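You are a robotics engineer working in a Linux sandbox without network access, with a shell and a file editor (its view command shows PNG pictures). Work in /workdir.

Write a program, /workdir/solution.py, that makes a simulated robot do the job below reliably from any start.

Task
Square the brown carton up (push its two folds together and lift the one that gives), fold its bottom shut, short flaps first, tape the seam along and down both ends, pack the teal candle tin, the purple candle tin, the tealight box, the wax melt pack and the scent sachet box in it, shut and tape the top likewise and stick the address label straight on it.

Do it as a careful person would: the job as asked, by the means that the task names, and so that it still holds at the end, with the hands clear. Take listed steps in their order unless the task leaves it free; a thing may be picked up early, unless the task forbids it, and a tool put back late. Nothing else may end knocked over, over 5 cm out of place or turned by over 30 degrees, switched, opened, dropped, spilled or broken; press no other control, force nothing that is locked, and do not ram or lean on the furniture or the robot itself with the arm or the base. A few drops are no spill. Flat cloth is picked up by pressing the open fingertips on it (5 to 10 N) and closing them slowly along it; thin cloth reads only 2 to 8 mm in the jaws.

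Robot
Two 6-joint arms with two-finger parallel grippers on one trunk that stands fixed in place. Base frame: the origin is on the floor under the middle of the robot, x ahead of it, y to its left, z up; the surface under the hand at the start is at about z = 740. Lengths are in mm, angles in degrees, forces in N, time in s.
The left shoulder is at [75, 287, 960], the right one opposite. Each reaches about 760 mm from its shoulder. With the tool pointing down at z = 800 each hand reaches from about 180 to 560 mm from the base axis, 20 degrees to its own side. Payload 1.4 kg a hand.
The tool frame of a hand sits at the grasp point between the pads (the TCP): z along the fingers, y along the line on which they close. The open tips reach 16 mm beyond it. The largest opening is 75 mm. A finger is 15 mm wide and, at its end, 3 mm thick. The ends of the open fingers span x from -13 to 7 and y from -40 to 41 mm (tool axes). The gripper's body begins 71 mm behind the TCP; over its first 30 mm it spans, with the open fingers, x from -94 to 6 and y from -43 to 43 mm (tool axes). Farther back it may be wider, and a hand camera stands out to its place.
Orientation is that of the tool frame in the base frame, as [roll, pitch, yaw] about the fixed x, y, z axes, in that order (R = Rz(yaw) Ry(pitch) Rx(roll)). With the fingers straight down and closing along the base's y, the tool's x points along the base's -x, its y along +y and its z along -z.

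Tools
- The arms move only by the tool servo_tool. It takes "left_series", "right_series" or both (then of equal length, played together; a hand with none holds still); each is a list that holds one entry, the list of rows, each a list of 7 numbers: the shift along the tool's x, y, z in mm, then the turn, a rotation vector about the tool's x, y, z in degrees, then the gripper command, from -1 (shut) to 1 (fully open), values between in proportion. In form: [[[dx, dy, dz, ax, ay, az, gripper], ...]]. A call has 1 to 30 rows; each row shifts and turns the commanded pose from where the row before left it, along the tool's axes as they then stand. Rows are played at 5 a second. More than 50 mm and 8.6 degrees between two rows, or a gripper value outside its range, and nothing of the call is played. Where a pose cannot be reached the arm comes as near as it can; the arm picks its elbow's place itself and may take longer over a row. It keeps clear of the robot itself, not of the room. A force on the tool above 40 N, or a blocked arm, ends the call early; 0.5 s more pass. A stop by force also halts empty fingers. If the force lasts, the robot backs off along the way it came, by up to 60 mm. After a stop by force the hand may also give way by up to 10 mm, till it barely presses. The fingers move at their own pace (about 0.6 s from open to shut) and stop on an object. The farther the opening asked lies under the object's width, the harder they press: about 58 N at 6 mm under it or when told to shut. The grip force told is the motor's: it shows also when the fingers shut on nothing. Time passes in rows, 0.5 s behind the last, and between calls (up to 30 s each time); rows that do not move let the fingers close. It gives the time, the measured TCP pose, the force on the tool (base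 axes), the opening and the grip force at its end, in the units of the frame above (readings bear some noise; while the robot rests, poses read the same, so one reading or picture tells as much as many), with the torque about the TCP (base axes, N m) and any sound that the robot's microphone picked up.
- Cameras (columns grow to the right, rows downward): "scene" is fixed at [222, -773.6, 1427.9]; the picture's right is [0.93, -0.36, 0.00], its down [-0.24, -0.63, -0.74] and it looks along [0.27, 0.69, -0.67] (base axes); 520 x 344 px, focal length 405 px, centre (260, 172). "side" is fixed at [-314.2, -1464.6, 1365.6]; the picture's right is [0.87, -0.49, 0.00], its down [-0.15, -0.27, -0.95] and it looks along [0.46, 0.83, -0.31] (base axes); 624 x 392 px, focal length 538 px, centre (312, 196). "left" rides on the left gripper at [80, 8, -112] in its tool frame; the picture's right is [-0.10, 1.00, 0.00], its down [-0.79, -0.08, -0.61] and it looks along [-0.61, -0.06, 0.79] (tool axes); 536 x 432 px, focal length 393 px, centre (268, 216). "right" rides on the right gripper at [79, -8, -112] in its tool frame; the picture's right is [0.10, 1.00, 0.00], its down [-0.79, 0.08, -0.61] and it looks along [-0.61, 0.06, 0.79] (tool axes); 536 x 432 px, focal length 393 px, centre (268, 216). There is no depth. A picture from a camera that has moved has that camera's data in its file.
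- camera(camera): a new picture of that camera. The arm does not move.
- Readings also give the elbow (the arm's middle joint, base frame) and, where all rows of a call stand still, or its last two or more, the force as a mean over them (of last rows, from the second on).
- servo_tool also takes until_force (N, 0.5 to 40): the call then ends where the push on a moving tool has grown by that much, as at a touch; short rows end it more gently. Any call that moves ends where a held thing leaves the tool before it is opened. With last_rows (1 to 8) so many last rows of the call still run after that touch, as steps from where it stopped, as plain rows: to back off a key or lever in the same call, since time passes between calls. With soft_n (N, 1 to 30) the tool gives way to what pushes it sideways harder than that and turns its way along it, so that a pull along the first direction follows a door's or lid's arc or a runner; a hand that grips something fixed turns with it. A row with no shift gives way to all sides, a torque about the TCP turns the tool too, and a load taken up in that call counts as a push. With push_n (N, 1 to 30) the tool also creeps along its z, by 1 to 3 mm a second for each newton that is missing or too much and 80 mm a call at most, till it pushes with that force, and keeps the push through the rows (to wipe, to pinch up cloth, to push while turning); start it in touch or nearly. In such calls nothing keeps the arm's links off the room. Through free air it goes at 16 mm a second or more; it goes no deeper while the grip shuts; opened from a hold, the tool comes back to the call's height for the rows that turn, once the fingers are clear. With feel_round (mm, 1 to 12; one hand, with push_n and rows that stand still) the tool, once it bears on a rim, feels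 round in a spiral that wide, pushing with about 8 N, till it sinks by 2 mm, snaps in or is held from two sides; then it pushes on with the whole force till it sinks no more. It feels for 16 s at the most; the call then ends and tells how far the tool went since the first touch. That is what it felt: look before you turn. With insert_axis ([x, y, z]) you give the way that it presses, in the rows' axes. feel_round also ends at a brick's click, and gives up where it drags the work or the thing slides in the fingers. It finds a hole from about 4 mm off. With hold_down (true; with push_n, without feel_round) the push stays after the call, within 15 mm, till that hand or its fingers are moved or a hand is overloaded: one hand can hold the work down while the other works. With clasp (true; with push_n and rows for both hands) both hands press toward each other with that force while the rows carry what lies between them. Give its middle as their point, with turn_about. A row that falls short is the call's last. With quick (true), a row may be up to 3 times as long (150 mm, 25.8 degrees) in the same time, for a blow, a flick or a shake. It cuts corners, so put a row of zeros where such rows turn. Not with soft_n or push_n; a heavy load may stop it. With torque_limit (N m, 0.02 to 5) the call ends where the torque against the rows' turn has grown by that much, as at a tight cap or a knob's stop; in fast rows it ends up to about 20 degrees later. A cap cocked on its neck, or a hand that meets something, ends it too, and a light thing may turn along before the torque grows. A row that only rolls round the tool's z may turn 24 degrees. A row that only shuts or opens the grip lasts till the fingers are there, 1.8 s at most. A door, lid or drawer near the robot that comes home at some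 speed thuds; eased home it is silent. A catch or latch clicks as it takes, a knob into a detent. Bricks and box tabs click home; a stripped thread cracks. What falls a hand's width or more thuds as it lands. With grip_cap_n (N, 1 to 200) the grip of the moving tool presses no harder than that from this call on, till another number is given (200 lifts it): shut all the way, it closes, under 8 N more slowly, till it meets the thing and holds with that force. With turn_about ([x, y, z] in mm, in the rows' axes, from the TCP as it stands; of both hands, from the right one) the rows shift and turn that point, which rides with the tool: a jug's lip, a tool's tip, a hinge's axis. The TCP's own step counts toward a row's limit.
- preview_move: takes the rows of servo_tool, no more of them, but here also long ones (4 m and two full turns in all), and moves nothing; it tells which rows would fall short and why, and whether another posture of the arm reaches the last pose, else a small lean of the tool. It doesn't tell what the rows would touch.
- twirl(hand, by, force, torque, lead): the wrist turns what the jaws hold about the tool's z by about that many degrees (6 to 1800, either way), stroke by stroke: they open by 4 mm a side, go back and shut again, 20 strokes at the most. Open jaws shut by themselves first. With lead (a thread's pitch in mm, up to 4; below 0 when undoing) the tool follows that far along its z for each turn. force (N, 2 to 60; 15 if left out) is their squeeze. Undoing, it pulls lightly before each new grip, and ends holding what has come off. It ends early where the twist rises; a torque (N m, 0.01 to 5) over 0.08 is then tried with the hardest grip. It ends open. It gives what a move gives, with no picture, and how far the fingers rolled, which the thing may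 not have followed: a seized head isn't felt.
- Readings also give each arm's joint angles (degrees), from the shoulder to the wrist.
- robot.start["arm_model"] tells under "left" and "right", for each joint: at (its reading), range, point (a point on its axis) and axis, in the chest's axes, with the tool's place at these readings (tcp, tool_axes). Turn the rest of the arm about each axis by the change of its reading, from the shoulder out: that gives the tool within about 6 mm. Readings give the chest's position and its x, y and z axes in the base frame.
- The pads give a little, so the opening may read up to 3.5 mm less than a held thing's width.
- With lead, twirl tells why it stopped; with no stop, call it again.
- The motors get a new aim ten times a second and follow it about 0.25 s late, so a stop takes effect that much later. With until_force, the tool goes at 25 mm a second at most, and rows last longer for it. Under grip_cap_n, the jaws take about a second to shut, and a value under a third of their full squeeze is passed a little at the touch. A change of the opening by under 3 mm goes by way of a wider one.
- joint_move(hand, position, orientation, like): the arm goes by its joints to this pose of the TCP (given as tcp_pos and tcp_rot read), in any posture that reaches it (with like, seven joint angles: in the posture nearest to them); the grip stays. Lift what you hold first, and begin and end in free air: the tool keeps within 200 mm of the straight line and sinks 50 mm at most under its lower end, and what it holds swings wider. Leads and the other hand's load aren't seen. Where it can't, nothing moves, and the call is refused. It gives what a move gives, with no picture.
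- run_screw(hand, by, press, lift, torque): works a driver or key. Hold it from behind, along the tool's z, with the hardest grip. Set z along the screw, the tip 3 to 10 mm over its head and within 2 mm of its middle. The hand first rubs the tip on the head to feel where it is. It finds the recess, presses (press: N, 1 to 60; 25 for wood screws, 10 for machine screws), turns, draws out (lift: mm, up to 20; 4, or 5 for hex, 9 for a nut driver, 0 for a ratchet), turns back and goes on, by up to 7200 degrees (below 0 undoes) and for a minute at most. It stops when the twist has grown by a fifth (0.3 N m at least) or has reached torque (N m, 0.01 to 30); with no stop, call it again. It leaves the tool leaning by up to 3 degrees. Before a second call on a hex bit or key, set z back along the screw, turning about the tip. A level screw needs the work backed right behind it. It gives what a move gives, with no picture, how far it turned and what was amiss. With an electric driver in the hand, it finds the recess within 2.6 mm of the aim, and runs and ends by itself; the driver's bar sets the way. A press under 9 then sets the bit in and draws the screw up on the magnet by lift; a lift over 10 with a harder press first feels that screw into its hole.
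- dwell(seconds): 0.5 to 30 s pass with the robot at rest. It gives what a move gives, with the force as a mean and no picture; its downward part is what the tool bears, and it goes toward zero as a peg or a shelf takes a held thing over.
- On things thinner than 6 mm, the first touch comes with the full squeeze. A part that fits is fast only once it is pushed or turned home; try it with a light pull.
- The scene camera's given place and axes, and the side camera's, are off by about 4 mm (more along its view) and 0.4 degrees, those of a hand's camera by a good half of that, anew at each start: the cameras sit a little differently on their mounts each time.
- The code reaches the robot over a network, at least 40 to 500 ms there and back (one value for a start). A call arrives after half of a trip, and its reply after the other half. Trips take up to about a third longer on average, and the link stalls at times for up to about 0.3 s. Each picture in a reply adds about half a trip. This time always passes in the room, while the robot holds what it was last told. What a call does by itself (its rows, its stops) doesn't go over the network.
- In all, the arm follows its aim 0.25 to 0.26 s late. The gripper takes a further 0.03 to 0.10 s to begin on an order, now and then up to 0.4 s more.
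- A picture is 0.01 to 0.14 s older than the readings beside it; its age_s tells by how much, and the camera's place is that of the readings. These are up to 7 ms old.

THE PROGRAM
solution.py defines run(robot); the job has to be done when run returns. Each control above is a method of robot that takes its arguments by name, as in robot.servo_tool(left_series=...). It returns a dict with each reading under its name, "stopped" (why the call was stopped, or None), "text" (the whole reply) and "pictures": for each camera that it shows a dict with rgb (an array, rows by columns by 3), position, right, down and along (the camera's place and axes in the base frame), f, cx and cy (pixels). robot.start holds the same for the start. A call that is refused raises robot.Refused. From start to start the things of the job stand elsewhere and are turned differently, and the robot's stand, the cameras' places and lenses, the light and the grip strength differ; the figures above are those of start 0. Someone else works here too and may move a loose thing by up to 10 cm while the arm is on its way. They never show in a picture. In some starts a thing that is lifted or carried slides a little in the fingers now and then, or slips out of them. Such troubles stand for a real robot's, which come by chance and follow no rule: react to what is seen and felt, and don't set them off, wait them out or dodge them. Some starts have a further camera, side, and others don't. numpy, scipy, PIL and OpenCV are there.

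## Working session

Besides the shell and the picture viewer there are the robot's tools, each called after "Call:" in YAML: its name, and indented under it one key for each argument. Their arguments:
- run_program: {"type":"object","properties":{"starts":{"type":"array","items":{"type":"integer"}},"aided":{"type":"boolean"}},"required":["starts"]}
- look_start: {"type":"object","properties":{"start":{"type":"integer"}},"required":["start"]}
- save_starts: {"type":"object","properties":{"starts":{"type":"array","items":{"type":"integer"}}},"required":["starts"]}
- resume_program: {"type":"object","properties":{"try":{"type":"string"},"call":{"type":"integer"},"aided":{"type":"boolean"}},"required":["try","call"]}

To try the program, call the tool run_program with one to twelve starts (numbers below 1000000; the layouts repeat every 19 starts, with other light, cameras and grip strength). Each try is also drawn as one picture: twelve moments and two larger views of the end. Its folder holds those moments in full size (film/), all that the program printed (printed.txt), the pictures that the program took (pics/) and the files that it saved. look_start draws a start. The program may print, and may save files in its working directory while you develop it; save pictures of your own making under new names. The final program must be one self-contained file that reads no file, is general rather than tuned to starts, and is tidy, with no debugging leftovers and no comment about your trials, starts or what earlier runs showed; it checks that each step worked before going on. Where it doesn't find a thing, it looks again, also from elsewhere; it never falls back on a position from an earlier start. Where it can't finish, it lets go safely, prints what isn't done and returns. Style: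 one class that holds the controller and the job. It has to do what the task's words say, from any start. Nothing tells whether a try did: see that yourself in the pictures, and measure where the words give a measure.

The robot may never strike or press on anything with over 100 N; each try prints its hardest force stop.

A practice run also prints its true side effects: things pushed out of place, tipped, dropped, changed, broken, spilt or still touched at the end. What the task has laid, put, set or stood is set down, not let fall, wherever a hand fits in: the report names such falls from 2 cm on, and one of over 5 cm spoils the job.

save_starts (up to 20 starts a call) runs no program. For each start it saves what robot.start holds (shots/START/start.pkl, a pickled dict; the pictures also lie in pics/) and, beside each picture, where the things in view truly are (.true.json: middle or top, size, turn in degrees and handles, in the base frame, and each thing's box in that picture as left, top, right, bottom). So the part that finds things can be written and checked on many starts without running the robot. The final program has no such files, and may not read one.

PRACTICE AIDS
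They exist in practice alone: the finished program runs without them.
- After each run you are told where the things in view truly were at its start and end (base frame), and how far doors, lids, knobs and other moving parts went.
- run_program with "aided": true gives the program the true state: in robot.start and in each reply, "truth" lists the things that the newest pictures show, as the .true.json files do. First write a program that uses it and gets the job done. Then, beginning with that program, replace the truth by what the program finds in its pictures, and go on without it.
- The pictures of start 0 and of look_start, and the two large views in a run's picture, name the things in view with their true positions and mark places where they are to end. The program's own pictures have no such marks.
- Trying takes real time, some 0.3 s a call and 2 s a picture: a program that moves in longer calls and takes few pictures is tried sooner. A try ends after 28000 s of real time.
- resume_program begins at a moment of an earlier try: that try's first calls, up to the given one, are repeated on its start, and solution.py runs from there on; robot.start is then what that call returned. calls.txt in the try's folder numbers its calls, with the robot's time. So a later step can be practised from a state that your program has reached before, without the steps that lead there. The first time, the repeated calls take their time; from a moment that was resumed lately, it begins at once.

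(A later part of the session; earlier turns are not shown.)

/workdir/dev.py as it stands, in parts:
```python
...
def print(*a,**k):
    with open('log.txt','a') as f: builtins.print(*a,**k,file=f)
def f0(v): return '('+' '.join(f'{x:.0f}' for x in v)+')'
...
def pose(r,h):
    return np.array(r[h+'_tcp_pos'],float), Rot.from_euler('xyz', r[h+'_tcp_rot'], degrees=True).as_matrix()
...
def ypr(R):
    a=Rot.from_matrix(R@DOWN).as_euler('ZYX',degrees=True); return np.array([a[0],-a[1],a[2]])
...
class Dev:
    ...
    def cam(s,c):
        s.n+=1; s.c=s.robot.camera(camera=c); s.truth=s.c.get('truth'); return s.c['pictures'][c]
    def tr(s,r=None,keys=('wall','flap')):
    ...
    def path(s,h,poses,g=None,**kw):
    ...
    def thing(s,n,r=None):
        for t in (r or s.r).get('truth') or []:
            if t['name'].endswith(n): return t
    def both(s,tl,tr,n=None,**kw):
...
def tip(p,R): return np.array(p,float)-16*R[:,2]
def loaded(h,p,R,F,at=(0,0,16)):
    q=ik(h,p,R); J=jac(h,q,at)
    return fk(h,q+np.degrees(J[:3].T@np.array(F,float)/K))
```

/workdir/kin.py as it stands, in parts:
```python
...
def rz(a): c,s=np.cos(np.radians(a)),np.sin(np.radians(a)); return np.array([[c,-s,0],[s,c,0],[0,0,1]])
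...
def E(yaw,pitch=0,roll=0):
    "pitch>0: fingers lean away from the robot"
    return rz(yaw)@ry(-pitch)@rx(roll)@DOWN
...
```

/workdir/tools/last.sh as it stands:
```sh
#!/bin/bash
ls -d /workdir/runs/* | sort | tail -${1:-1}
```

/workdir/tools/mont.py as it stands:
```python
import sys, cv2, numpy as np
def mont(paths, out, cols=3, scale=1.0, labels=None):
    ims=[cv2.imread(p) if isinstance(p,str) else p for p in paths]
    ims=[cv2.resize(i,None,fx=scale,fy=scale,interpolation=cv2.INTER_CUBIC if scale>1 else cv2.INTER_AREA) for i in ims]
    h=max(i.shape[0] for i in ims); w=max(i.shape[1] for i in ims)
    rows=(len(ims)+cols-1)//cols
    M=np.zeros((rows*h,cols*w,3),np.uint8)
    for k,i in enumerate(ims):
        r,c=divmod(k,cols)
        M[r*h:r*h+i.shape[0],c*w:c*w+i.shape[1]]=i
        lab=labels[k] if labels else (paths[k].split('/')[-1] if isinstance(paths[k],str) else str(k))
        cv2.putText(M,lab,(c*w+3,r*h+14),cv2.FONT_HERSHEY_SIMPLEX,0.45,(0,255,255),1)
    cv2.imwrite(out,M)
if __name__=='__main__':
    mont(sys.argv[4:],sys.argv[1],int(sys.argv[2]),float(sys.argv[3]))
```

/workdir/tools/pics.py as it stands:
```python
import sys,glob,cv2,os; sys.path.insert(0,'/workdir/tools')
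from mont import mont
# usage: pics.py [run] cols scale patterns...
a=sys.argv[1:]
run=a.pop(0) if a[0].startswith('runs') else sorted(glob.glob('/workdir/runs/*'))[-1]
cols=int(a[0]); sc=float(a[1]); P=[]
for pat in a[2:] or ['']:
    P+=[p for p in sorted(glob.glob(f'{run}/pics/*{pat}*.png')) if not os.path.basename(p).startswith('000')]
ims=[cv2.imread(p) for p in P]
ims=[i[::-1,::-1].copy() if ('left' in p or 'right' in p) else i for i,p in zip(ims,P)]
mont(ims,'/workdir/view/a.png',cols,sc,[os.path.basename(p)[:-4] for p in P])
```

Call:
run_program:
  starts: [9]
  aided: true

```text
start 9: the program ran to its end; ended at 34 s after 28 calls; force stops 0; side effects: none; picture: runs/009_start9/film.png
truly, at the start (base frame, mm): brown carton middle [330.0, -148.0, 742.0], turned -85.0 degrees; candle tin middle [482.0, 55.0, 759.0], turned 5.0 degrees; brown carton inside top [286.0, -152.0, 818.0], turned -85.0 degrees; candle tin middle [619.0, -39.0, 759.0], turned 9.0 degrees; tealight box middle [387.0, 107.0, 758.0], turned 85.0 degrees; wax melt pack middle [412.0, 224.0, 752.0], turned 83.0 degrees; scent sachet box middle [397.0, 337.0, 751.0], turned -169.0 degrees; address label middle [586.0, 162.0, 815.0], turned -98.0 degrees; brown carton left bottom flap middle [243.0, -126.0, 748.0], turned to 0.0 degrees (shut 90.0, open 0.0); brown carton left wall middle [327.0, -118.0, 748.0], turned to 2.0 degrees (shut 90.0, open 0.0); brown carton front bottom flap middle [242.0, -156.0, 742.0], turned to 0.0 degrees (shut 90.0, open 0.0); brown carton left top flap middle [412.0, -110.0, 748.0], turned to 0.0 degrees (shut 90.0, open 0.0); brown carton front top flap middle [419.0, -139.0, 742.0], turned to 0.0 degrees (shut 90.0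, open 0.0); label feeder middle [619.0, 157.0, 777.0], turned -98.0 degrees; brown carton back bottom flap middle [256.0, -306.0, 751.0], turned to 0.0 degrees (shut 90.0, open 0.0); brown carton back wall middle [344.0, -297.0, 751.0], turned to 178.0 degrees (shut 90.0, open 0.0)
truly, at the end (base frame, mm): brown carton middle [340.0, -154.0, 742.0], turned -80.0 degrees; candle tin middle [482.0, 55.0, 759.0], turned 5.0 degrees; brown carton inside top [296.0, -162.0, 819.0], turned -80.0 degrees; candle tin middle [619.0, -39.0, 759.0], turned 9.0 degrees; tealight box middle [387.0, 107.0, 758.0], turned 85.0 degrees; wax melt pack middle [412.0, 224.0, 752.0], turned 83.0 degrees; scent sachet box middle [397.0, 337.0, 751.0], turned -169.0 degrees; address label middle [586.0, 162.0, 815.0], turned -98.0 degrees; brown carton back wall middle [365.0, -302.0, 751.0], turned to 178.0 degrees (shut 90.0, open 0.0); brown carton right wall middle [370.0, -332.0, 744.0], turned to 2.0 degrees (shut 90.0, open 0.0); brown carton back bottom flap middle [277.0, -317.0, 751.0], turned to 0.3 degrees (shut 90.0, open 0.0); brown carton right bottom flap middle [286.0, -346.0, 744.0], turned to 0.1 degrees (shut 90.0, open 0.0); brown carton left wall middle [334.0, -125.0, 748.0], turned to 2.0 degrees (shut 90.0, open 0.0); brown carton back top flap middle [452.0, -287.0, 751.0], turned to 0.4 degrees (shut 90.0, open 0.0); brown carton right top flap middle [453.0, -318.0, 744.0], turned to 0.0 degrees (shut 90.0, open 0.0); brown carton left top flap middle [418.0, -110.0, 748.0], turned to 0.2 degrees (shut 90.0, open 0.0)
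truly, parts that move: brown carton left bottom flap turns from 90 (shut) to 0 (open) degrees: 0 at the start, 0 to 0.2 on the way, 0.2 at the end; brown carton left wall turns from 90 (shut) to 0 (open) degrees: 2 at the start, 2 to 2.1 on the way, 2 at the end; brown carton front bottom flap turns from 90 (shut) to 0 (open) degrees: 0 at the start, -0.1 to 0 on the way, -0.1 at the end; brown carton left top flap turns from 90 (shut) to 0 (open) degrees: 0 at the start, 0 to 0.2 on the way, 0.2 at the end; brown carton front top flap turns from 90 (shut) to 0 (open) degrees: 0 at the start, 0 to 0.2 on the way, 0 at the end; brown carton back bottom flap turns from 90 (shut) to 0 (open) degrees: 0 at the start, 0 to 0.3 on the way, 0.3 at the end; brown carton back wall turns from 90 (shut) to 0 (open) degrees: 178 at the start, 177.9 to 178 on the way, 178 at the end; brown carton right wall turns from 90 (shut) to 0 (open) degrees: 2 at the start, 2 to 2.1 on the way, 2 at the end
```

```bash
cd /workdir; cat $(tools/last.sh)/log.txt | cut -c1-200; python3 tools/pics.py 3 0.8
```

```text
1 l (319 -19 863) p(319.0 -18.3 864.2) (5 0 -35) F(-2 1 1) w0.1  
1 r (354 -423 865) p(353.4 -422.7 864.7) (5 -0 20) F(-2 2 0) w0.1  
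2 l (320 -24 756) p(319.3 -24.1 758.0) (5 -0 -35) F(-0 3 5) w0.1  
2 r (354 -420 758) p(353.3 -420.6 758.8) (5 -0 20) F(-1 -0 -0) w0.1  
3 l (324 -45 764) p(321.6 -37.3 760.4) (4 -0 -36) F(-1 6 2) w0.1  
3 r (349 -393 763) p(351.1 -403.3 759.3) (5 -0 21) F(0 -4 1) w0.1  
      C(330 -144 742)y-84t0 bw=178 kbf=0 lbf=0 ltf=0 lw=2 rbf=-0 rtf=-0 rw=2
4 l (330 -65 782) p(321.8 -39.2 761.4) (5 -0 -37) F(-2 15 2) w0.1  
4 r (342 -365 775) p(351.6 -401.5 759.6) (5 -0 22) F(-2 -13 2) w0.1  
      C(330 -145 742)y-84t0 bw=178 kbf=0 lbf=0 ltf=0 lw=2 rbf=-0 rtf=-0 rw=2
5 l (330 -67 785) p(321.2 -40.0 761.7) (5 -0 -37) F(-1 13 0) w0.1  
5 r (344 -363 823) p(355.1 -398.9 806.4) (5 0 21) F(2 -12 -1) w0.1  
      C(331 -145 755)y-83t7 bw=178 ftf=0 lbf=0 ltf=0 lw=2 rbf=-0 rtf=-0 rw=2
6 l (331 -73 791) p(320.9 -40.2 762.1) (5 -0 -37) F(0 15 -1) w0.1  
6 r (343 -356 826) p(353.7 -397.6 807.5) (5 0 21) F(2 -15 0) w0.1  
      C(330 -145 756)y-84t8 bw=178 ftf=0 lbf=0 ltf=0 lw=2 rbf=-0 rtf=-0 rw=2
7 l (332 -79 798) p(320.7 -40.9 762.8) (5 -0 -37) F(-3 18 -2) w0.1  
7 r (341 -348 831) p(353.3 -397.0 807.5) (4 0 22) F(3 -17 2) w0.1  
      C(329 -145 756)y-83t8 bw=178 ftf=0 lbf=0 ltf=0 lw=2 rbf=-0 rtf=-0 rw=2
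8 l (333 -84 805) p(321.1 -41.3 763.2) (5 -0 -37) F(-2 19 -3) w0.1  
8 r (340 -341 835) p(355.8 -396.2 808.2) (4 1 22) F(2 -19 1) w0.1  
      C(330 -145 756)y-83t8 bw=178 ftf=0 lbf=0 ltf=0 lw=2 rbf=-0 rtf=-0 rw=2
9 l (334 -89 811) p(321.1 -41.9 763.1) (5 -0 -37) F(-1 21 -2) w0.1  
9 r (339 -334 840) p(355.3 -395.6 808.0) (4 1 22) F(1 -22 3) w0.1  
      C(330 -145 756)y-83t8 bw=178 ftf=0 lbf=0 ltf=0 lw=2 rbf=-0 rtf=-0 rw=2
10 l (334 -94 818) p(321.2 -42.7 763.8) (5 -0 -37) F(-4 25 -4) w0.1  
10 r (338 -327 844) p(353.8 -393.6 808.2) (4 1 23) F(3 -24 2) w0.1  
      C(330 -145 756)y-83t8 bw=178 ftf=0 lbf=0 ltf=0 lw=2 rbf=-0 rtf=-0 rw=2
11 l (335 -99 825) p(321.0 -43.3 764.4) (5 -1 -37) F(-4 28 -5) w0.1  
11 r (337 -320 849) p(354.8 -393.1 808.2) (4 1 23) F(2 -25 3) w0.1  
      C(330 -145 756)y-83t8 bw=178 ftf=0 lbf=0 ltf=0 lw=2 rbf=-0 rtf=-0 rw=2
12 l (335 -104 832) p(321.1 -43.9 764.8) (5 -0 -37) F(-3 28 -4) w0.1  
12 r (337 -314 855) p(355.9 -392.6 808.3) (4 1 23) F(1 -27 2) w0.1  
      C(331 -145 756)y-83t8 bw=178 ftf=0 lbf=0 ltf=0 lw=2 rbf=-0 rtf=-0 rw=2
13 l (335 -108 839) p(320.9 -44.6 765.4) (5 -0 -37) F(-1 29 -5) w0.1  
13 r (337 -307 860) p(355.5 -391.8 808.1) (4 1 23) F(4 -32 3) w0.1  
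      C(330 -145 756)y-83t8 bw=178 ftf=0 lbf=0 ltf=0 lw=2 rbf=-0 rtf=-0 rw=2
15 l (324 -46 765) p(316.9 -35.8 759.9) (4 -1 -35) F(-2 7 6) w0.1  
15 r (349 -385 813) p(354.7 -397.9 808.7) (5 0 21) F(3 -5 -0) w0.1  
      C(327 -142 756)y-83t8 bw=178 ftf=0 lbf=0 ltf=0 lw=2 rbf=-0 rtf=-0 rw=2
16 l (324 -46 766) p(317.0 -35.7 760.0) (4 -1 -35) F(-1 5 5) w0.1  
16 r (349 -374 837) p(357.0 -392.9 829.1) (6 1 19) F(0 -7 -0) w0.1  
      C(328 -142 762)y-82t11 bw=178 ftf=0 lbf=0 ltf=0 lw=2 rbf=-0 rtf=-0 rw=2
17 l (324 -47 766) p(316.9 -35.3 760.0) (5 -1 -35) F(0 8 5) w0.1  
17 r (347 -352 867) p(357.6 -382.4 858.4) (7 2 15) F(2 -12 2) w0.1  
      C(328 -139 770)y-82t16 bw=178 ftf=0 lbf=0 ltf=0 lw=2 rbf=-0 rtf=-0 rw=2
18 l (324 -47 767) p(316.5 -33.8 758.6) (5 -1 -35) F(-0 8 6) w0.1  
18 r (345 -322 890) p(361.5 -369.7 879.4) (9 3 10) F(3 -18 5) w0.1  
      C(330 -135 777)y-81t19 bw=178 ftf=0 lbf=0 ltf=0 lw=2 rbf=-0 rtf=-0 rw=2
19 l (324 -47 767) p(316.6 -33.5 758.8) (5 -2 -35) F(-2 11 6) w0.1  
19 r (343 -288 905) p(364.9 -358.5 894.4) (11 3 2) F(4 -27 10) w0.1  
      C(331 -133 781)y-80t22 bw=178 ftf=0 lbf=0 ltf=0 lw=2 rbf=-0 rtf=-0 rw=2
20 l (324 -47 767) p(316.3 -32.0 758.6) (5 -2 -35) F(-1 0 0) w0.1 stopped in row 5 (right hand): the arm was blocked (hand on something outside); the commanded pose is now the measured one [('stops so
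20 r (340 -250 909) p(373.0 -359.3 901.7) (14 4 -7) F(-0 0 -0) w0.1 stopped in row 5 (right hand): the arm was blocked (hand on something outside); the commanded pose is now the measured one [('stops 
      C(335 -142 742)y-79t0 bw=178 fbf=-0 ftf=0 lbf=0 ltf=0 lw=2 rbf=0 rw=2
21 l (324 -47 767) p(323.9 -46.0 765.6) (5 0 -38) F(1 0 0) w0.1  [('stops so far', 1)]
21 r (338 -225 907) p(336.9 -217.5 911.9) (4 -1 25) F(3 0 -0) w0.1  [('stops so far', 1)]
      C(340 -154 744)y-80t1 bw=178 fbf=-0 ftf=0 kbf=0 lbf=0 ltf=0 lw=2 rw=2
25 l (318 -4 773) p(318.0 -7.1 773.1) (5 0 -36) F(1 -2 -1) w0.1  [('stops so far', 1)]
25 r (344 -308 915) p(341.5 -298.7 915.8) (4 -1 23) F(2 -0 0) w0.1  [('stops so far', 1)]
      C(340 -154 742)y-80t0 bw=178 fbf=-0 ftf=0 kbf=0 lbf=0 ltf=0 lw=2 rbf=0 rw=2
26 l (313 45 913) p(313.9 44.7 910.9) (5 0 -35) F(-0 1 -1) w0.1  [('stops so far', 1)]
26 r (348 -348 965) p(345.6 -341.4 964.0) (4 -0 23) F(-4 1 -2) w0.1  [('stops so far', 1)]
      C(340 -154 742)y-80t0 bw=178 kbf=0 ktf=0 lbf=0 ltf=0 lw=2 rbf=0 rtf=0 rw=2
      C(340 -154 742)y-80t0 bw=178 kbf=0 ktf=0 ltf=0 lw=2 rbf=0 rtf=0 rw=2
```

View /workdir/view/a.png

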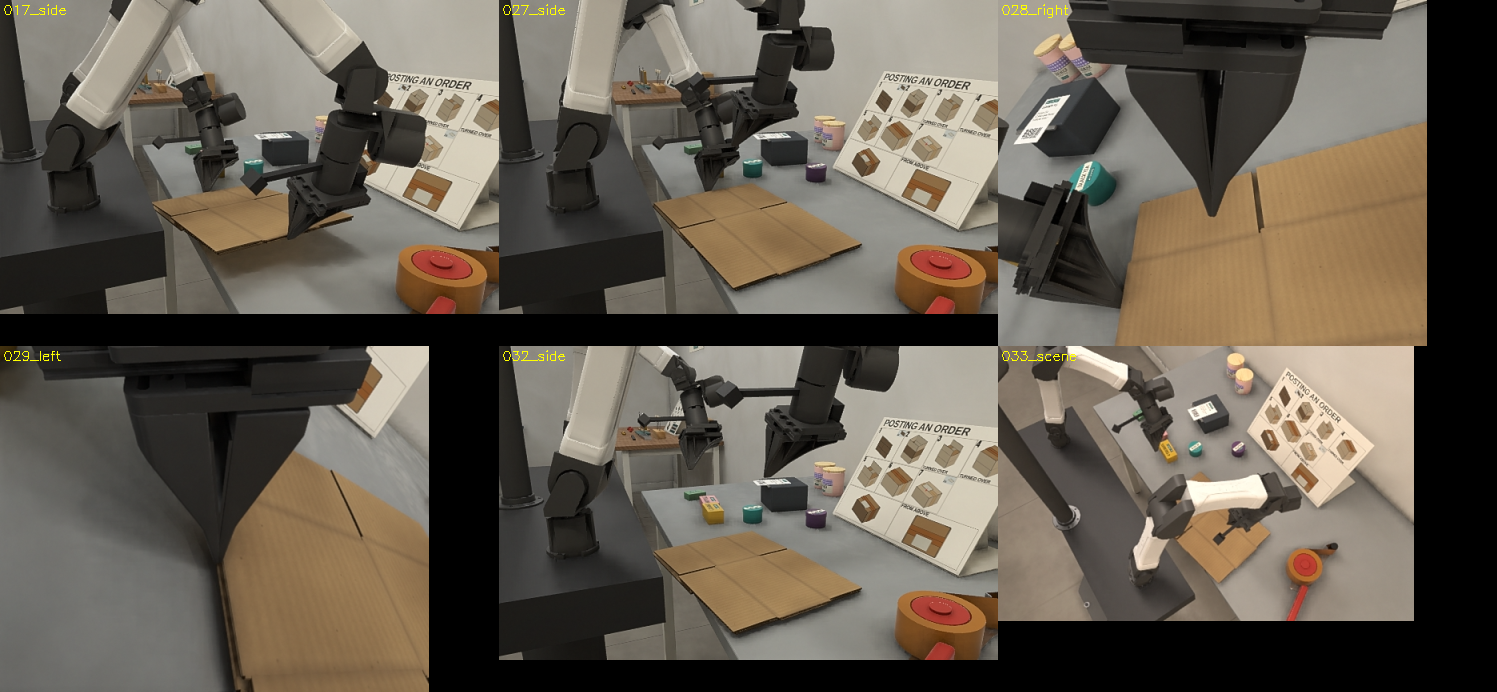

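```bash
cd /workdir; cat >> dev.py <<'EOF'
import os
def variant(): return int(os.getcwd().split('start')[-1].split('_')[0])//19
EOF
cat > solution.py <<'EOF'
import sys; sys.path.insert(0,'/workdir')
from dev import *
def run(robot):
    d=Dev(robot); d.st=lambda *a:None
    rl,rr,pa=[(-35,20,6),(-35,0,6),(-35,-15,6),(-15,0,6)][variant()]
    c=d.thing('carton inside'); yaw=c['yaw']+90; M=rz(yaw); o=np.array([*c['top'][:2],0])+M@[44.5,105,0]
    W=lambda *p:o+M@np.array(p,float)
    RL=M@E(0,0,rl); RR=M@E(0,0,rr)
    d.g={'left':-1,'right':-1}
    d.both((tip(W(0,15,850),RL),RL),(tip(W(0,-375,850),RR),RR))
    d.both((tip(W(0,10,743),RL),RL),(tip(W(0,-372,743),RR),RR),step=20)
    def sq(F,tilt,L=360,n=3):
        u=np.array([0,-np.cos(np.radians(tilt)),np.sin(np.radians(tilt))])
        d.both(loaded('left',tip(W(0,0,741),RL),RL,M@u*F-[0,0,pa]),loaded('right',tip(W(0,0,742)+M@u*L,RR),RR,-M@u*F),n=n)
        w=d.thing('wall')['now']; w=min(w,180-w)
        print(F,tilt,'L',f0(d.r['left_wrist_force']),'R',f0(d.r['right_wrist_force']),f0(ypr(pose(d.r,'right')[1])),'wall',round(w,1),d.r['stopped'] or '')
        return w
    sq(5,0); sq(12,0); sq(12,6)
    for F in [16,20,23,26,29,32,35,38]:
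        if sq(F,6)>5 or d.r['stopped']: break
    d.cam('right'); d.cam('left')
EOF
```

```text
(no output)
```

Call:
run_program:
  starts: [9,28,47,66]
  aided: true

```text
start 9: the program ran to its end; ended at 13 s after 10 calls; force stops 1, the hardest at 43 N; side effects: none; picture: runs/010_start9/film.png
truly, at the start (base frame, mm): brown carton middle [330.0, -148.0, 742.0], turned -85.0 degrees; candle tin middle [482.0, 55.0, 759.0], turned 5.0 degrees; brown carton inside top [286.0, -152.0, 818.0], turned -85.0 degrees; candle tin middle [619.0, -39.0, 759.0], turned 9.0 degrees; tealight box middle [387.0, 107.0, 758.0], turned 85.0 degrees; wax melt pack middle [412.0, 224.0, 752.0], turned 83.0 degrees; scent sachet box middle [397.0, 337.0, 751.0], turned -169.0 degrees; address label middle [586.0, 162.0, 815.0], turned -98.0 degrees; brown carton left bottom flap middle [243.0, -126.0, 748.0], turned to 0.0 degrees (shut 90.0, open 0.0); brown carton left wall middle [327.0, -118.0, 748.0], turned to 2.0 degrees (shut 90.0, open 0.0); brown carton front bottom flap middle [242.0, -156.0, 742.0], turned to 0.0 degrees (shut 90.0, open 0.0); brown carton left top flap middle [412.0, -110.0, 748.0], turned to 0.0 degrees (shut 90.0, open 0.0); brown carton front top flap middle [419.0, -139.0, 742.0], turned to 0.0 degrees (shut 90.0, open 0.0); label feeder middle [619.0, 157.0, 777.0], turned -98.0 degrees; brown carton back bottom flap middle [256.0, -306.0, 751.0], turned to 0.0 degrees (shut 90.0, open 0.0); brown carton back wall middle [344.0, -297.0, 751.0], turned to 178.0 degrees (shut 90.0, open 0.0)
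truly, at the end (base frame, mm): brown carton middle [335.0, -148.0, 742.0], turned -84.0 degrees; candle tin middle [482.0, 55.0, 759.0], turned 5.0 degrees; brown carton inside top [291.0, -152.0, 819.0], turned -84.0 degrees; candle tin middle [619.0, -39.0, 759.0], turned 9.0 degrees; tealight box middle [387.0, 107.0, 758.0], turned 85.0 degrees; wax melt pack middle [412.0, 224.0, 752.0], turned 83.0 degrees; scent sachet box middle [397.0, 337.0, 751.0], turned -169.0 degrees; address label middle [586.0, 162.0, 815.0], turned -98.0 degrees; brown carton right wall middle [354.0, -327.0, 744.0], turned to 2.0 degrees (shut 90.0, open 0.0); brown carton left wall middle [332.0, -118.0, 748.0], turned to 2.0 degrees (shut 90.0, open 0.0); brown carton back wall middle [351.0, -297.0, 751.0], turned to 178.0 degrees (shut 90.0, open 0.0); brown carton right bottom flap middle [270.0, -336.0, 744.0], turned to -0.1 degrees (shut 90.0, open 0.0); brown carton right top flap middle [439.0, -318.0, 744.0], turned to 0.1 degrees (shut 90.0, open 0.0); brown carton left top flap middle [416.0, -109.0, 748.0], turned to 0.0 degrees (shut 90.0, open 0.0); brown carton left bottom flap middle [247.0, -127.0, 748.0], turned to 0.1 degrees (shut 90.0, open 0.0); brown carton back bottom flap middle [263.0, -306.0, 751.0], turned to 0.1 degrees (shut 90.0, open 0.0)
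truly, parts that move: brown carton left bottom flap turns from 90 (shut) to 0 (open) degrees: 0 at the start, 0 to 0.1 on the way, 0.1 at the end; brown carton left wall turns from 90 (shut) to 0 (open) degrees: 2 at the start, 2 to 2 on the way, 2 at the end; brown carton front bottom flap turns from 90 (shut) to 0 (open) degrees: 0 at the start, 0 to 0 on the way, 0 at the end; brown carton left top flap turns from 90 (shut) to 0 (open) degrees: 0 at the start, 0 to 0 on the way, 0 at the end; brown carton front top flap turns from 90 (shut) to 0 (open) degrees: 0 at the start, 0 to 0 on the way, 0 at the end; brown carton back bottom flap turns from 90 (shut) to 0 (open) degrees: 0 at the start, 0 to 0.1 on the way, 0.1 at the end; brown carton back wall turns from 90 (shut) to 0 (open) degrees: 178 at the start, 178 to 178 on the way, 178 at the end; brown carton right wall turns from 90 (shut) to 0 (open) degrees: 2 at the start, 2 to 2 on the way, 2 at the end

start 28: the program ran to its end; ended at 11 s after 9 calls; force stops 1, the hardest at 42 N; side effects: none; picture: runs/010_start28/film.png
truly, at the start (base frame, mm): brown carton middle [330.0, -148.0, 742.0], turned -85.0 degrees; candle tin middle [482.0, 55.0, 759.0], turned 5.0 degrees; brown carton inside top [286.0, -152.0, 818.0], turned -85.0 degrees; candle tin middle [619.0, -39.0, 759.0], turned 9.0 degrees; tealight box middle [387.0, 107.0, 758.0], turned 85.0 degrees; wax melt pack middle [412.0, 224.0, 752.0], turned 83.0 degrees; scent sachet box middle [397.0, 337.0, 751.0], turned -169.0 degrees; address label middle [586.0, 162.0, 815.0], turned -98.0 degrees; brown carton left wall middle [327.0, -118.0, 748.0], turned to 2.0 degrees (shut 90.0, open 0.0);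 brown carton left bottom flap middle [243.0, -126.0, 748.0], turned to 0.0 degrees (shut 90.0, open 0.0); brown carton left top flap middle [412.0, -110.0, 748.0], turned to 0.0 degrees (shut 90.0, open 0.0); brown carton front bottom flap middle [242.0, -156.0, 742.0], turned to 0.0 degrees (shut 90.0, open 0.0); brown carton front top flap middle [419.0, -139.0, 742.0], turned to 0.0 degrees (shut 90.0, open 0.0); brown carton back wall middle [344.0, -297.0, 751.0], turned to 178.0 degrees (shut 90.0, open 0.0); brown carton back bottom flap middle [256.0, -306.0, 751.0], turned to 0.0 degrees (shut 90.0, open 0.0); brown carton back top flap middle [433.0, -289.0, 751.0], turned to 0.0 degrees (shut 90.0, open 0.0)
truly, at the end (base frame, mm): brown carton middle [335.0, -146.0, 742.0], turned -84.0 degrees; candle tin middle [482.0, 55.0, 759.0], turned 5.0 degrees; brown carton inside top [291.0, -151.0, 818.0], turned -84.0 degrees; candle tin middle [619.0, -39.0, 759.0], turned 9.0 degrees; tealight box middle [387.0, 107.0, 758.0], turned 85.0 degrees; wax melt pack middle [412.0, 224.0, 752.0], turned 83.0 degrees; scent sachet box middle [397.0, 337.0, 751.0], turned -169.0 degrees; address label middle [586.0, 162.0, 815.0], turned -98.0 degrees; brown carton right wall middle [354.0, -325.0, 744.0], turned to 2.0 degrees (shut 90.0, open 0.0); brown carton left wall middle [332.0, -116.0, 748.0], turned to 2.0 degrees (shut 90.0, open 0.0); brown carton back wall middle [351.0, -295.0, 751.0], turned to 178.0 degrees (shut 90.0, open 0.0); brown carton right bottom flap middle [270.0, -334.0, 744.0], turned to 0.1 degrees (shut 90.0, open 0.0); brown carton right top flap middle [439.0, -316.0, 744.0], turned to -0.1 degrees (shut 90.0, open 0.0); brown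 carton left top flap middle [417.0, -107.0, 748.0], turned to 0.1 degrees (shut 90.0, open 0.0); brown carton back bottom flap middle [263.0, -305.0, 751.0], turned to 0.1 degrees (shut 90.0, open 0.0); brown carton left bottom flap middle [248.0, -125.0, 748.0], turned to -0.2 degrees (shut 90.0, open 0.0)
truly, parts that move: brown carton left wall turns from 90 (shut) to 0 (open) degrees: 2 at the start, 2 to 2 on the way, 2 at the end; brown carton left bottom flap turns from 90 (shut) to 0 (open) degrees: 0 at the start, -0.2 to 0 on the way, -0.2 at the end; brown carton left top flap turns from 90 (shut) to 0 (open) degrees: 0 at the start, 0 to 0.1 on the way, 0.1 at the end; brown carton front bottom flap turns from 90 (shut) to 0 (open) degrees: 0 at the start, 0 to 0 on the way, 0 at the end; brown carton front top flap turns from 90 (shut) to 0 (open) degrees: 0 at the start, 0 to 0 on the way, 0 at the end; brown carton back wall turns from 90 (shut) to 0 (open) degrees: 178 at the start, 178 to 178 on the way, 178 at the end; brown carton back bottom flap turns from 90 (shut) to 0 (open) degrees: 0 at the start, 0 to 0.1 on the way, 0.1 at the end; brown carton back top flap turns from 90 (shut) to 0 (open) degrees: 0 at the start, 0 to 0 on the way, 0 at the end

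start 47: the program ran to its end; ended at 16 s after 11 calls; force stops 1, the hardest at 41 N; side effects: none; picture: runs/010_start47/film.png
truly, at the start (base frame, mm): brown carton middle [330.0, -148.0, 742.0], turned -85.0 degrees; candle tin middle [482.0, 55.0, 759.0], turned 5.0 degrees; brown carton inside top [286.0, -152.0, 818.0], turned -85.0 degrees; candle tin middle [619.0, -39.0, 759.0], turned 9.0 degrees; tealight box middle [387.0, 107.0, 758.0], turned 85.0 degrees; wax melt pack middle [412.0, 223.0, 752.0], turned 83.0 degrees; scent sachet box middle [398.0, 337.0, 751.0], turned -169.0 degrees; address label middle [586.0, 162.0, 815.0], turned -98.0 degrees; brown carton left wall middle [327.0, -118.0, 748.0], turned to 2.0 degrees (shut 90.0, open 0.0); brown carton front top flap middle [419.0, -140.0, 742.0], turned to 0.0 degrees (shut 90.0, open 0.0); brown carton left top flap middle [412.0, -110.0, 748.0], turned to 0.0 degrees (shut 90.0, open 0.0); brown carton back wall middle [344.0, -297.0, 751.0], turned to 178.0 degrees (shut 90.0, open 0.0); brown carton left bottom flap middle [243.0, -126.0, 748.0], turned to 0.0 degrees (shut 90.0, open 0.0); brown carton front bottom flap middle [242.0, -157.0, 742.0], turned to 0.0 degrees (shut 90.0, open 0.0); brown carton back top flap middle [433.0, -289.0, 751.0], turned to 0.0 degrees (shut 90.0, open 0.0); brown carton right wall middle [347.0, -327.0, 744.0], turned to 2.0 degrees (shut 90.0, open 0.0)
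truly, at the end (base frame, mm): brown carton middle [336.0, -153.0, 742.0], turned -84.0 degrees; candle tin middle [482.0, 55.0, 759.0], turned 5.0 degrees; brown carton inside top [291.0, -157.0, 819.0], turned -84.0 degrees; candle tin middle [619.0, -39.0, 759.0], turned 9.0 degrees; tealight box middle [387.0, 107.0, 758.0], turned 85.0 degrees; wax melt pack middle [412.0, 223.0, 752.0], turned 83.0 degrees; scent sachet box middle [398.0, 337.0, 751.0], turned -169.0 degrees; address label middle [586.0, 162.0, 815.0], turned -98.0 degrees; brown carton right wall middle [354.0, -332.0, 744.0], turned to 2.0 degrees (shut 90.0, open 0.0); brown carton back wall middle [351.0, -302.0, 751.0], turned to 178.0 degrees (shut 90.0, open 0.0); brown carton left wall middle [333.0, -123.0, 748.0], turned to 2.0 degrees (shut 90.0, open 0.0); brown carton right bottom flap middle [270.0, -341.0, 744.0], turned to -0.1 degrees (shut 90.0, open 0.0); brown carton right top flap middle [439.0, -323.0, 744.0], turned to 0.0 degrees (shut 90.0, open 0.0); brown carton back bottom flap middle [263.0, -311.0, 751.0], turned to 0.1 degrees (shut 90.0, open 0.0); brown carton left top flap middle [417.0, -114.0, 748.0], turned to 0.1 degrees (shut 90.0, open 0.0); brown carton back top flap middle [440.0, -293.0, 751.0], turned to 0.1 degrees (shut 90.0, open 0.0)
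truly, parts that move: brown carton left wall turns from 90 (shut) to 0 (open) degrees: 2 at the start, 2 to 2 on the way, 2 at the end; brown carton front top flap turns from 90 (shut) to 0 (open) degrees: 0 at the start, 0 to 0 on the way, 0 at the end; brown carton left top flap turns from 90 (shut) to 0 (open) degrees: 0 at the start, 0 to 0.1 on the way, 0.1 at the end; brown carton back wall turns from 90 (shut) to 0 (open) degrees: 178 at the start, 178 to 178 on the way, 178 at the end; brown carton left bottom flap turns from 90 (shut) to 0 (open) degrees: 0 at the start, 0 to 0.1 on the way, 0.1 at the end; brown carton front bottom flap turns from 90 (shut) to 0 (open) degrees: 0 at the start, 0 to 0 on the way, 0 at the end; brown carton back top flap turns from 90 (shut) to 0 (open) degrees: 0 at the start, 0 to 0.1 on the way, 0.1 at the end; brown carton right wall turns from 90 (shut) to 0 (open) degrees: 2 at the start, 2 to 2 on the way, 2 at the end

start 66: the program ran to its end; ended at 17 s after 12 calls; force stops 0; side effects: pk carton right is still touched; pk carton back is still touched; pk carton left is still touched; picture: runs/010_start66/film.png
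truly, at the start (base frame, mm): brown carton middle [330.0, -148.0, 742.0], turned -85.0 degrees; candle tin middle [482.0, 55.0, 759.0], turned 5.0 degrees; brown carton inside top [286.0, -152.0, 818.0], turned -85.0 degrees; candle tin middle [619.0, -39.0, 759.0], turned 9.0 degrees; tealight box middle [387.0, 107.0, 758.0], turned 85.0 degrees; wax melt pack middle [412.0, 223.0, 752.0], turned 83.0 degrees; scent sachet box middle [398.0, 337.0, 751.0], turned -169.0 degrees; address label middle [586.0, 162.0, 815.0], turned -98.0 degrees; brown carton left wall middle [327.0, -118.0, 748.0], turned to 2.0 degrees (shut 90.0, open 0.0); brown carton left top flap middle [412.0, -110.0, 748.0], turned to 0.0 degrees (shut 90.0, open 0.0); brown carton front top flap middle [419.0, -140.0, 742.0], turned to 0.0 degrees (shut 90.0, open 0.0); brown carton left bottom flap middle [243.0, -126.0, 748.0], turned to 0.0 degrees (shut 90.0, open 0.0); brown carton back wall middle [344.0, -297.0, 751.0], turned to 178.0 degrees (shut 90.0, open 0.0); brown carton front bottom flap middle [242.0, -157.0, 742.0], turned to 0.0 degrees (shut 90.0, open 0.0); brown carton back top flap middle [433.0, -289.0, 751.0], turned to 0.0 degrees (shut 90.0, open 0.0); brown carton right wall middle [347.0, -327.0, 744.0], turned to 2.0 degrees (shut 90.0, open 0.0)
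truly, at the end (base frame, mm): brown carton middle [331.0, -138.0, 743.0], turned -85.0 degrees; candle tin middle [482.0, 55.0, 759.0], turned 5.0 degrees; brown carton inside top [287.0, -143.0, 819.0], turned -85.0 degrees; candle tin middle [619.0, -39.0, 759.0], turned 9.0 degrees; tealight box middle [387.0, 107.0, 758.0], turned 85.0 degrees; wax melt pack middle [412.0, 223.0, 752.0], turned 83.0 degrees; scent sachet box middle [398.0, 337.0, 751.0], turned -169.0 degrees; address label middle [586.0, 162.0, 815.0], turned -98.0 degrees; brown carton left wall middle [328.0, -105.0, 768.0], turned to 16.5 degrees (shut 90.0, open 0.0); brown carton right wall middle [348.0, -315.0, 763.0], turned to 16.5 degrees (shut 90.0, open 0.0); brown carton back wall middle [345.0, -281.0, 788.0], turned to 163.5 degrees (shut 90.0, open 0.0); brown carton left top flap middle [412.0, -96.0, 768.0], turned to 0.0 degrees (shut 90.0, open 0.0); brown carton right bottom flap middle [263.0, -323.0, 762.0], turned to -0.0 degrees (shut 90.0, open 0.0); brown carton right top flap middle [433.0, -307.0, 762.0], turned to -0.0 degrees (shut 90.0, open 0.0); brown carton left bottom flap middle [243.0, -113.0, 768.0], turned to 0.0 degrees (shut 90.0, open 0.0); brown carton front top flap middle [419.0, -129.0, 743.0], turned to 0.0 degrees (shut 90.0, open 0.0)
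truly, parts that move: brown carton left wall turns from 90 (shut) to 0 (open) degrees: 2 at the start, 2 to 16.5 on the way, 16.5 at the end; brown carton left top flap turns from 90 (shut) to 0 (open) degrees: 0 at the start, 0 to 0 on the way, 0 at the end; brown carton front top flap turns from 90 (shut) to 0 (open) degrees: 0 at the start, 0 to 0 on the way, 0 at the end; brown carton left bottom flap turns from 90 (shut) to 0 (open) degrees: 0 at the start, 0 to 0 on the way, 0 at the end; brown carton back wall turns from 90 (shut) to 0 (open) degrees: 178 at the start, 163.5 to 178 on the way, 163.5 at the end; brown carton front bottom flap turns from 90 (shut) to 0 (open) degrees: 0 at the start, 0 to 0 on the way, 0 at the end; brown carton back top flap turns from 90 (shut) to 0 (open) degrees: 0 at the start, 0 to 0 on the way, 0 at the end; brown carton right wall turns from 90 (shut) to 0 (open) degrees: 2 at the start, 2 to 16.5 on the way, 16.5 at the end
```

```bash
cd /workdir; for r in $(tools/last.sh 4); do echo $r; cat $r/log.txt | cut -c1-120; done
```

```text
/workdir/runs/010_start28
5 0 L (-1 22 26) R (0 -2 -1) (5 -1 3) wall 2.0 
12 0 L (1 26 23) R (2 -7 -1) (4 -0 4) wall 2.0 
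12 6 L (0 25 24) R (0 -5 -2) (4 -0 5) wall 2.0 
16 6 L (1 29 25) R (2 -10 0) (4 -0 5) wall 2.0 
20 6 L (-0 -1 1) R (-0 -1 1) (5 0 2) wall 2.0 stopped in row 3 (left hand): the force on the tool passed its limit at 42
/workdir/runs/010_start47
5 0 L (-1 20 24) R (-2 -1 -0) (5 -0 -12) wall 2.0 
12 0 L (-1 25 23) R (-2 -6 1) (5 -0 -12) wall 2.0 
12 6 L (-1 24 21) R (2 -9 -0) (5 0 -12) wall 2.0 
16 6 L (-3 28 22) R (0 -10 0) (5 0 -12) wall 2.0 
20 6 L (3 28 19) R (3 -15 2) (4 0 -11) wall 2.0 
23 6 L (-1 31 18) R (0 -17 2) (4 0 -11) wall 2.0 
26 6 L (0 1 1) R (2 -0 0) (5 1 -13) wall 2.0 stopped in row 3 (left hand): the force on the tool passed its limit at 41 
/workdir/runs/010_start66
5 0 L (-1 8 7) R (-1 -2 0) (5 -0 3) wall 2.0 
12 0 L (2 10 8) R (0 -9 0) (4 -0 3) wall 2.0 
12 6 L (2 10 10) R (-0 -9 -1) (5 0 3) wall 2.0 
16 6 L (-1 16 7) R (1 -14 2) (5 0 3) wall 2.0 
20 6 L (-1 19 6) R (0 -14 1) (5 0 4) wall 2.0 
23 6 L (-3 24 3) R (4 -21 1) (4 1 4) wall 2.0 
26 6 L (-1 24 4) R (2 -21 1) (4 1 4) wall 2.0 
29 6 L (-0 27 3) R (1 -22 4) (4 1 5) wall 16.4 
/workdir/runs/010_start9
5 0 L (1 20 24) R (2 -2 -1) (4 -1 23) wall 2.0 
12 0 L (2 25 23) R (-0 -7 0) (4 -1 24) wall 2.0 
12 6 L (2 24 23) R (-1 -5 -0) (3 -0 24) wall 2.0 
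16 6 L (-1 30 22) R (1 -11 0) (3 -1 24) wall 2.0 
20 6 L (0 31 21) R (1 -13 2) (3 -0 25) wall 2.0 
23 6 L (0 1 1) R (0 -1 1) (4 0 23) wall 2.0 stopped in row 3 (left hand): the force on the tool passed its limit at 43 N
```

```bash
cd /workdir; cat > solution.py <<'EOF'
import sys; sys.path.insert(0,'/workdir')
from dev import *
def run(robot):
    d=Dev(robot); st=d.st; d.st=lambda *a:None
    c=d.thing('carton inside'); yaw=c['yaw']+90; M=rz(yaw); o=np.array([*c['top'][:2],0])+M@[44.5,105,0]
    W=lambda *p:o+M@np.array(p,float)
    RL=M@E(0,0,-15); RR=M@E(0,0,0)
    d.g={'left':-1,'right':-1}
    d.both((tip(W(0,15,850),RL),RL),(tip(W(0,-375,850),RR),RR))
    d.both((tip(W(0,10,743),RL),RL),(tip(W(0,-372,743),RR),RR),step=20)
    def sq(F,tilt,L=360,n=3,RL=RL,dy=0,z=741):
        u=np.array([0,-np.cos(np.radians(tilt)),np.sin(np.radians(tilt))])
        d.both(loaded('left',tip(W(0,dy,z),RL),RL,M@u*F-[0,0,3]),loaded('right',tip(W(0,dy,742)+M@u*L,RR),RR,-M@u*F),n=n)
        w=d.thing('wall')['now'] if not d.thing('back wall') else 180-d.thing('back wall')['now']
        print(d.n,F,round(tilt),'L',f0(d.r['left_wrist_force']),'R',f0(d.r['right_wrist_force']),f0(ypr(pose(d.r,'right')[1])),'wall',round(w,1),d.r['stopped'] or '')
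        return w
    sq(5,0); sq(12,0); sq(12,6)
    for F in [20,23,26,29,32,35,38]:
        if sq(F,6)>5 or d.r['stopped']: break
    for th in [20,30,45,60,70,80,90,100]:
        a=np.radians(th); v=np.array([210+150*np.cos(a),150*np.sin(a)-4])
        sq(4,np.degrees(np.arctan2(v[1],v[0])),np.hypot(*v),n=4,RL=M@E(0,0,-15-max(0,th-45)*0.45),dy=5,z=743); d.tr()
    d.cam('side')
    d.both((tip(W(0,30,770),M@E(0,0,-40)),M@E(0,0,-40)),(tip(W(0,-260,910),RR),RR),step=20); d.tr()
    d.both((tip(W(0,130,900),RL),RL),(tip(W(0,-300,950),RR),RR)); d.tr()
    d.cam('side'); d.cam('scene'); d.tr(d.c)
    d.r=robot.dwell(seconds=20); d.tr()
EOF
```

```text
(no output)
```

Call:
run_program:
  starts: [9]
  aided: true

```text
start 9: the program ran to its end; ended at 51 s after 24 calls; force stops 0; side effects: none; picture: runs/011_start9/film.png
truly, at the start (base frame, mm): brown carton middle [330.0, -148.0, 742.0], turned -85.0 degrees; candle tin middle [482.0, 55.0, 759.0], turned 5.0 degrees; brown carton inside top [286.0, -152.0, 818.0], turned -85.0 degrees; candle tin middle [619.0, -39.0, 759.0], turned 9.0 degrees; tealight box middle [387.0, 107.0, 758.0], turned 85.0 degrees; wax melt pack middle [412.0, 224.0, 752.0], turned 83.0 degrees; scent sachet box middle [397.0, 337.0, 751.0], turned -169.0 degrees; address label middle [586.0, 162.0, 815.0], turned -98.0 degrees; brown carton left bottom flap middle [243.0, -126.0, 748.0], turned to 0.0 degrees (shut 90.0, open 0.0); brown carton left wall middle [327.0, -118.0, 748.0], turned to 2.0 degrees (shut 90.0, open 0.0); brown carton front bottom flap middle [242.0, -156.0, 742.0], turned to 0.0 degrees (shut 90.0, open 0.0); brown carton left top flap middle [412.0, -110.0, 748.0], turned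 to 0.0 degrees (shut 90.0, open 0.0); brown carton front top flap middle [419.0, -139.0, 742.0], turned to 0.0 degrees (shut 90.0, open 0.0); label feeder middle [619.0, 157.0, 777.0], turned -98.0 degrees; brown carton back bottom flap middle [256.0, -306.0, 751.0], turned to 0.0 degrees (shut 90.0, open 0.0); brown carton back wall middle [344.0, -297.0, 751.0], turned to 178.0 degrees (shut 90.0, open 0.0)
truly, at the end (base frame, mm): brown carton middle [330.0, -124.0, 742.0], turned -83.0 degrees; candle tin middle [482.0, 55.0, 759.0], turned 5.0 degrees; candle tin middle [619.0, -39.0, 759.0], turned 9.0 degrees; tealight box middle [387.0, 107.0, 758.0], turned 85.0 degrees; wax melt pack middle [412.0, 224.0, 752.0], turned 83.0 degrees; scent sachet box middle [397.0, 337.0, 751.0], turned -169.0 degrees; address label middle [586.0, 162.0, 815.0], turned -98.0 degrees; brown carton back wall middle [343.0, -238.0, 842.0], turned to 139.8 degrees (shut 90.0, open 0.0); brown carton back bottom flap middle [255.0, -248.0, 842.0], turned to 0.0 degrees (shut 90.0, open 0.0); brown carton right wall middle [349.0, -287.0, 791.0], turned to 40.2 degrees (shut 90.0, open 0.0); brown carton back top flap middle [432.0, -227.0, 842.0], turned to -0.0 degrees (shut 90.0, open 0.0); brown carton right bottom flap middle [265.0, -297.0, 791.0], turned to -0.0 degrees (shut 90.0, open 0.0); brown carton right top flap middle [434.0, -276.0, 791.0], turned to -0.0 degrees (shut 90.0, open 0.0); brown carton left wall middle [324.0, -76.0, 794.0], turned to 40.2 degrees (shut 90.0, open 0.0); brown carton left top flap middle [408.0, -65.0, 794.0], turned to -0.0 degrees (shut 90.0, open 0.0); brown carton left bottom flap middle [240.0, -86.0, 794.0], turned to 0.0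 degrees (shut 90.0, open 0.0)
truly, parts that move: brown carton left bottom flap turns from 90 (shut) to 0 (open) degrees: 0 at the start, 0 to 0 on the way, 0 at the end; brown carton left wall turns from 90 (shut) to 0 (open) degrees: 2 at the start, 2 to 100.8 on the way, 40.2 at the end; brown carton front bottom flap turns from 90 (shut) to 0 (open) degrees: 0 at the start, 0 to 0 on the way, 0 at the end; brown carton left top flap turns from 90 (shut) to 0 (open) degrees: 0 at the start, 0 to 0 on the way, -0 at the end; brown carton front top flap turns from 90 (shut) to 0 (open) degrees: 0 at the start, 0 to 0.3 on the way, 0.3 at the end; brown carton back bottom flap turns from 90 (shut) to 0 (open) degrees: 0 at the start, 0 to 0 on the way, 0 at the end; brown carton back wall turns from 90 (shut) to 0 (open) degrees: 178 at the start, 79.2 to 178 on the way, 139.8 at the end; brown carton right wall turns from 90 (shut) to 0 (open) degrees: 2 at the start, 2 to 100.8 on the way, 40.2 at the end
```

```bash
cd /workdir; cat $(tools/last.sh)/log.txt | cut -c1-200; python3 tools/pics.py 3 0.8
```

```text
3 5 0 L (1 4 5) R (3 -6 1) (5 -1 1) wall 2.0 
4 12 0 L (-2 12 2) R (-2 -10 0) (5 -0 2) wall 2.0 
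5 12 6 L (1 9 3) R (0 -10 -1) (5 0 2) wall 2.0 
6 20 6 L (-3 17 1) R (2 -17 1) (5 0 2) wall 2.0 
7 23 6 L (0 19 1) R (3 -21 2) (5 0 2) wall 2.0 
8 26 6 L (2 18 2) R (1 -21 2) (5 0 3) wall 2.0 
9 29 6 L (-1 22 1) R (2 -24 2) (5 1 3) wall 2.0 
10 32 6 L (-6 28 -3) R (0 -26 5) (4 1 4) wall 16.5 
11 4 8 L (-1 3 2) R (2 -4 -1) (5 0 1) wall 11.0 
      C(328 -135 749)y-84t3 bw=169 ftf=0 lbf=0 ltf=-0 lw=11 rbf=-0 rtf=-0 rw=11
12 4 12 L (-1 2 2) R (1 -5 -1) (6 1 -1) wall 11.0 
      C(328 -135 756)y-83t7 bw=169 ftf=0 lbf=0 ltf=-0 lw=11 rbf=-0 rtf=-0 rw=11
13 4 18 L (0 2 2) R (4 -7 0) (6 1 -3) wall 25.0 
      C(329 -135 755)y-83t7 bw=155 ftf=0 lbf=0 ltf=-0 lw=25 rbf=-0 rtf=-0 rw=25
14 4 24 L (1 3 5) R (0 -4 -0) (5 -0 -0) wall 58.0 
      C(328 -136 743)y-84t1 bw=122 kbf=0 lbf=0 ltf=-0 lw=58 rbf=-0 rtf=-0 rw=58
15 4 28 L (1 3 6) R (2 -3 3) (5 -0 -0) wall 68.7 
      C(328 -136 743)y-84t1 bw=111 kbf=0 lbf=0 ltf=-0 lw=69 rbf=-0 rtf=-0 rw=69
16 4 31 L (2 6 7) R (2 -3 3) (5 -0 0) wall 79.0 
      C(328 -136 744)y-84t1 bw=101 kbf=0 lbf=0 ltf=-0 lw=79 rbf=-0 rtf=-0 rw=79
17 4 35 L (-1 6 8) R (-2 -2 1) (5 -0 1) wall 90.6 
      C(328 -135 744)y-84t1 bw=89 kbf=0 lbf=0 ltf=-0 lw=91 rbf=-0 rtf=-0 rw=91
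18 4 38 L (-1 8 8) R (-2 -2 1) (5 -0 1) wall 100.8 
      C(328 -135 744)y-84t1 bw=79 kbf=0 lbf=0 ltf=-0 lw=101 rbf=-0 rtf=-0 rw=101
      C(330 -124 742)y-83t0 bw=140 ftf=0 kbf=0 ktf=-0 lbf=0 ltf=-0 lw=40 rw=40
      C(330 -124 742)y-83t0 bw=140 kbf=0 ktf=-0 ltf=-0 lw=40 rbf=-0 rtf=-0 rw=40
      C(330 -124 742)y-83t0 bw=140 kbf=0 ktf=-0 ltf=-0 lw=40 rbf=-0 rtf=-0 rw=40
      C(330 -124 742)y-83t0 bw=140 kbf=0 ktf=-0 ltf=-0 lw=40 rbf=-0 rtf=-0 rw=40
```

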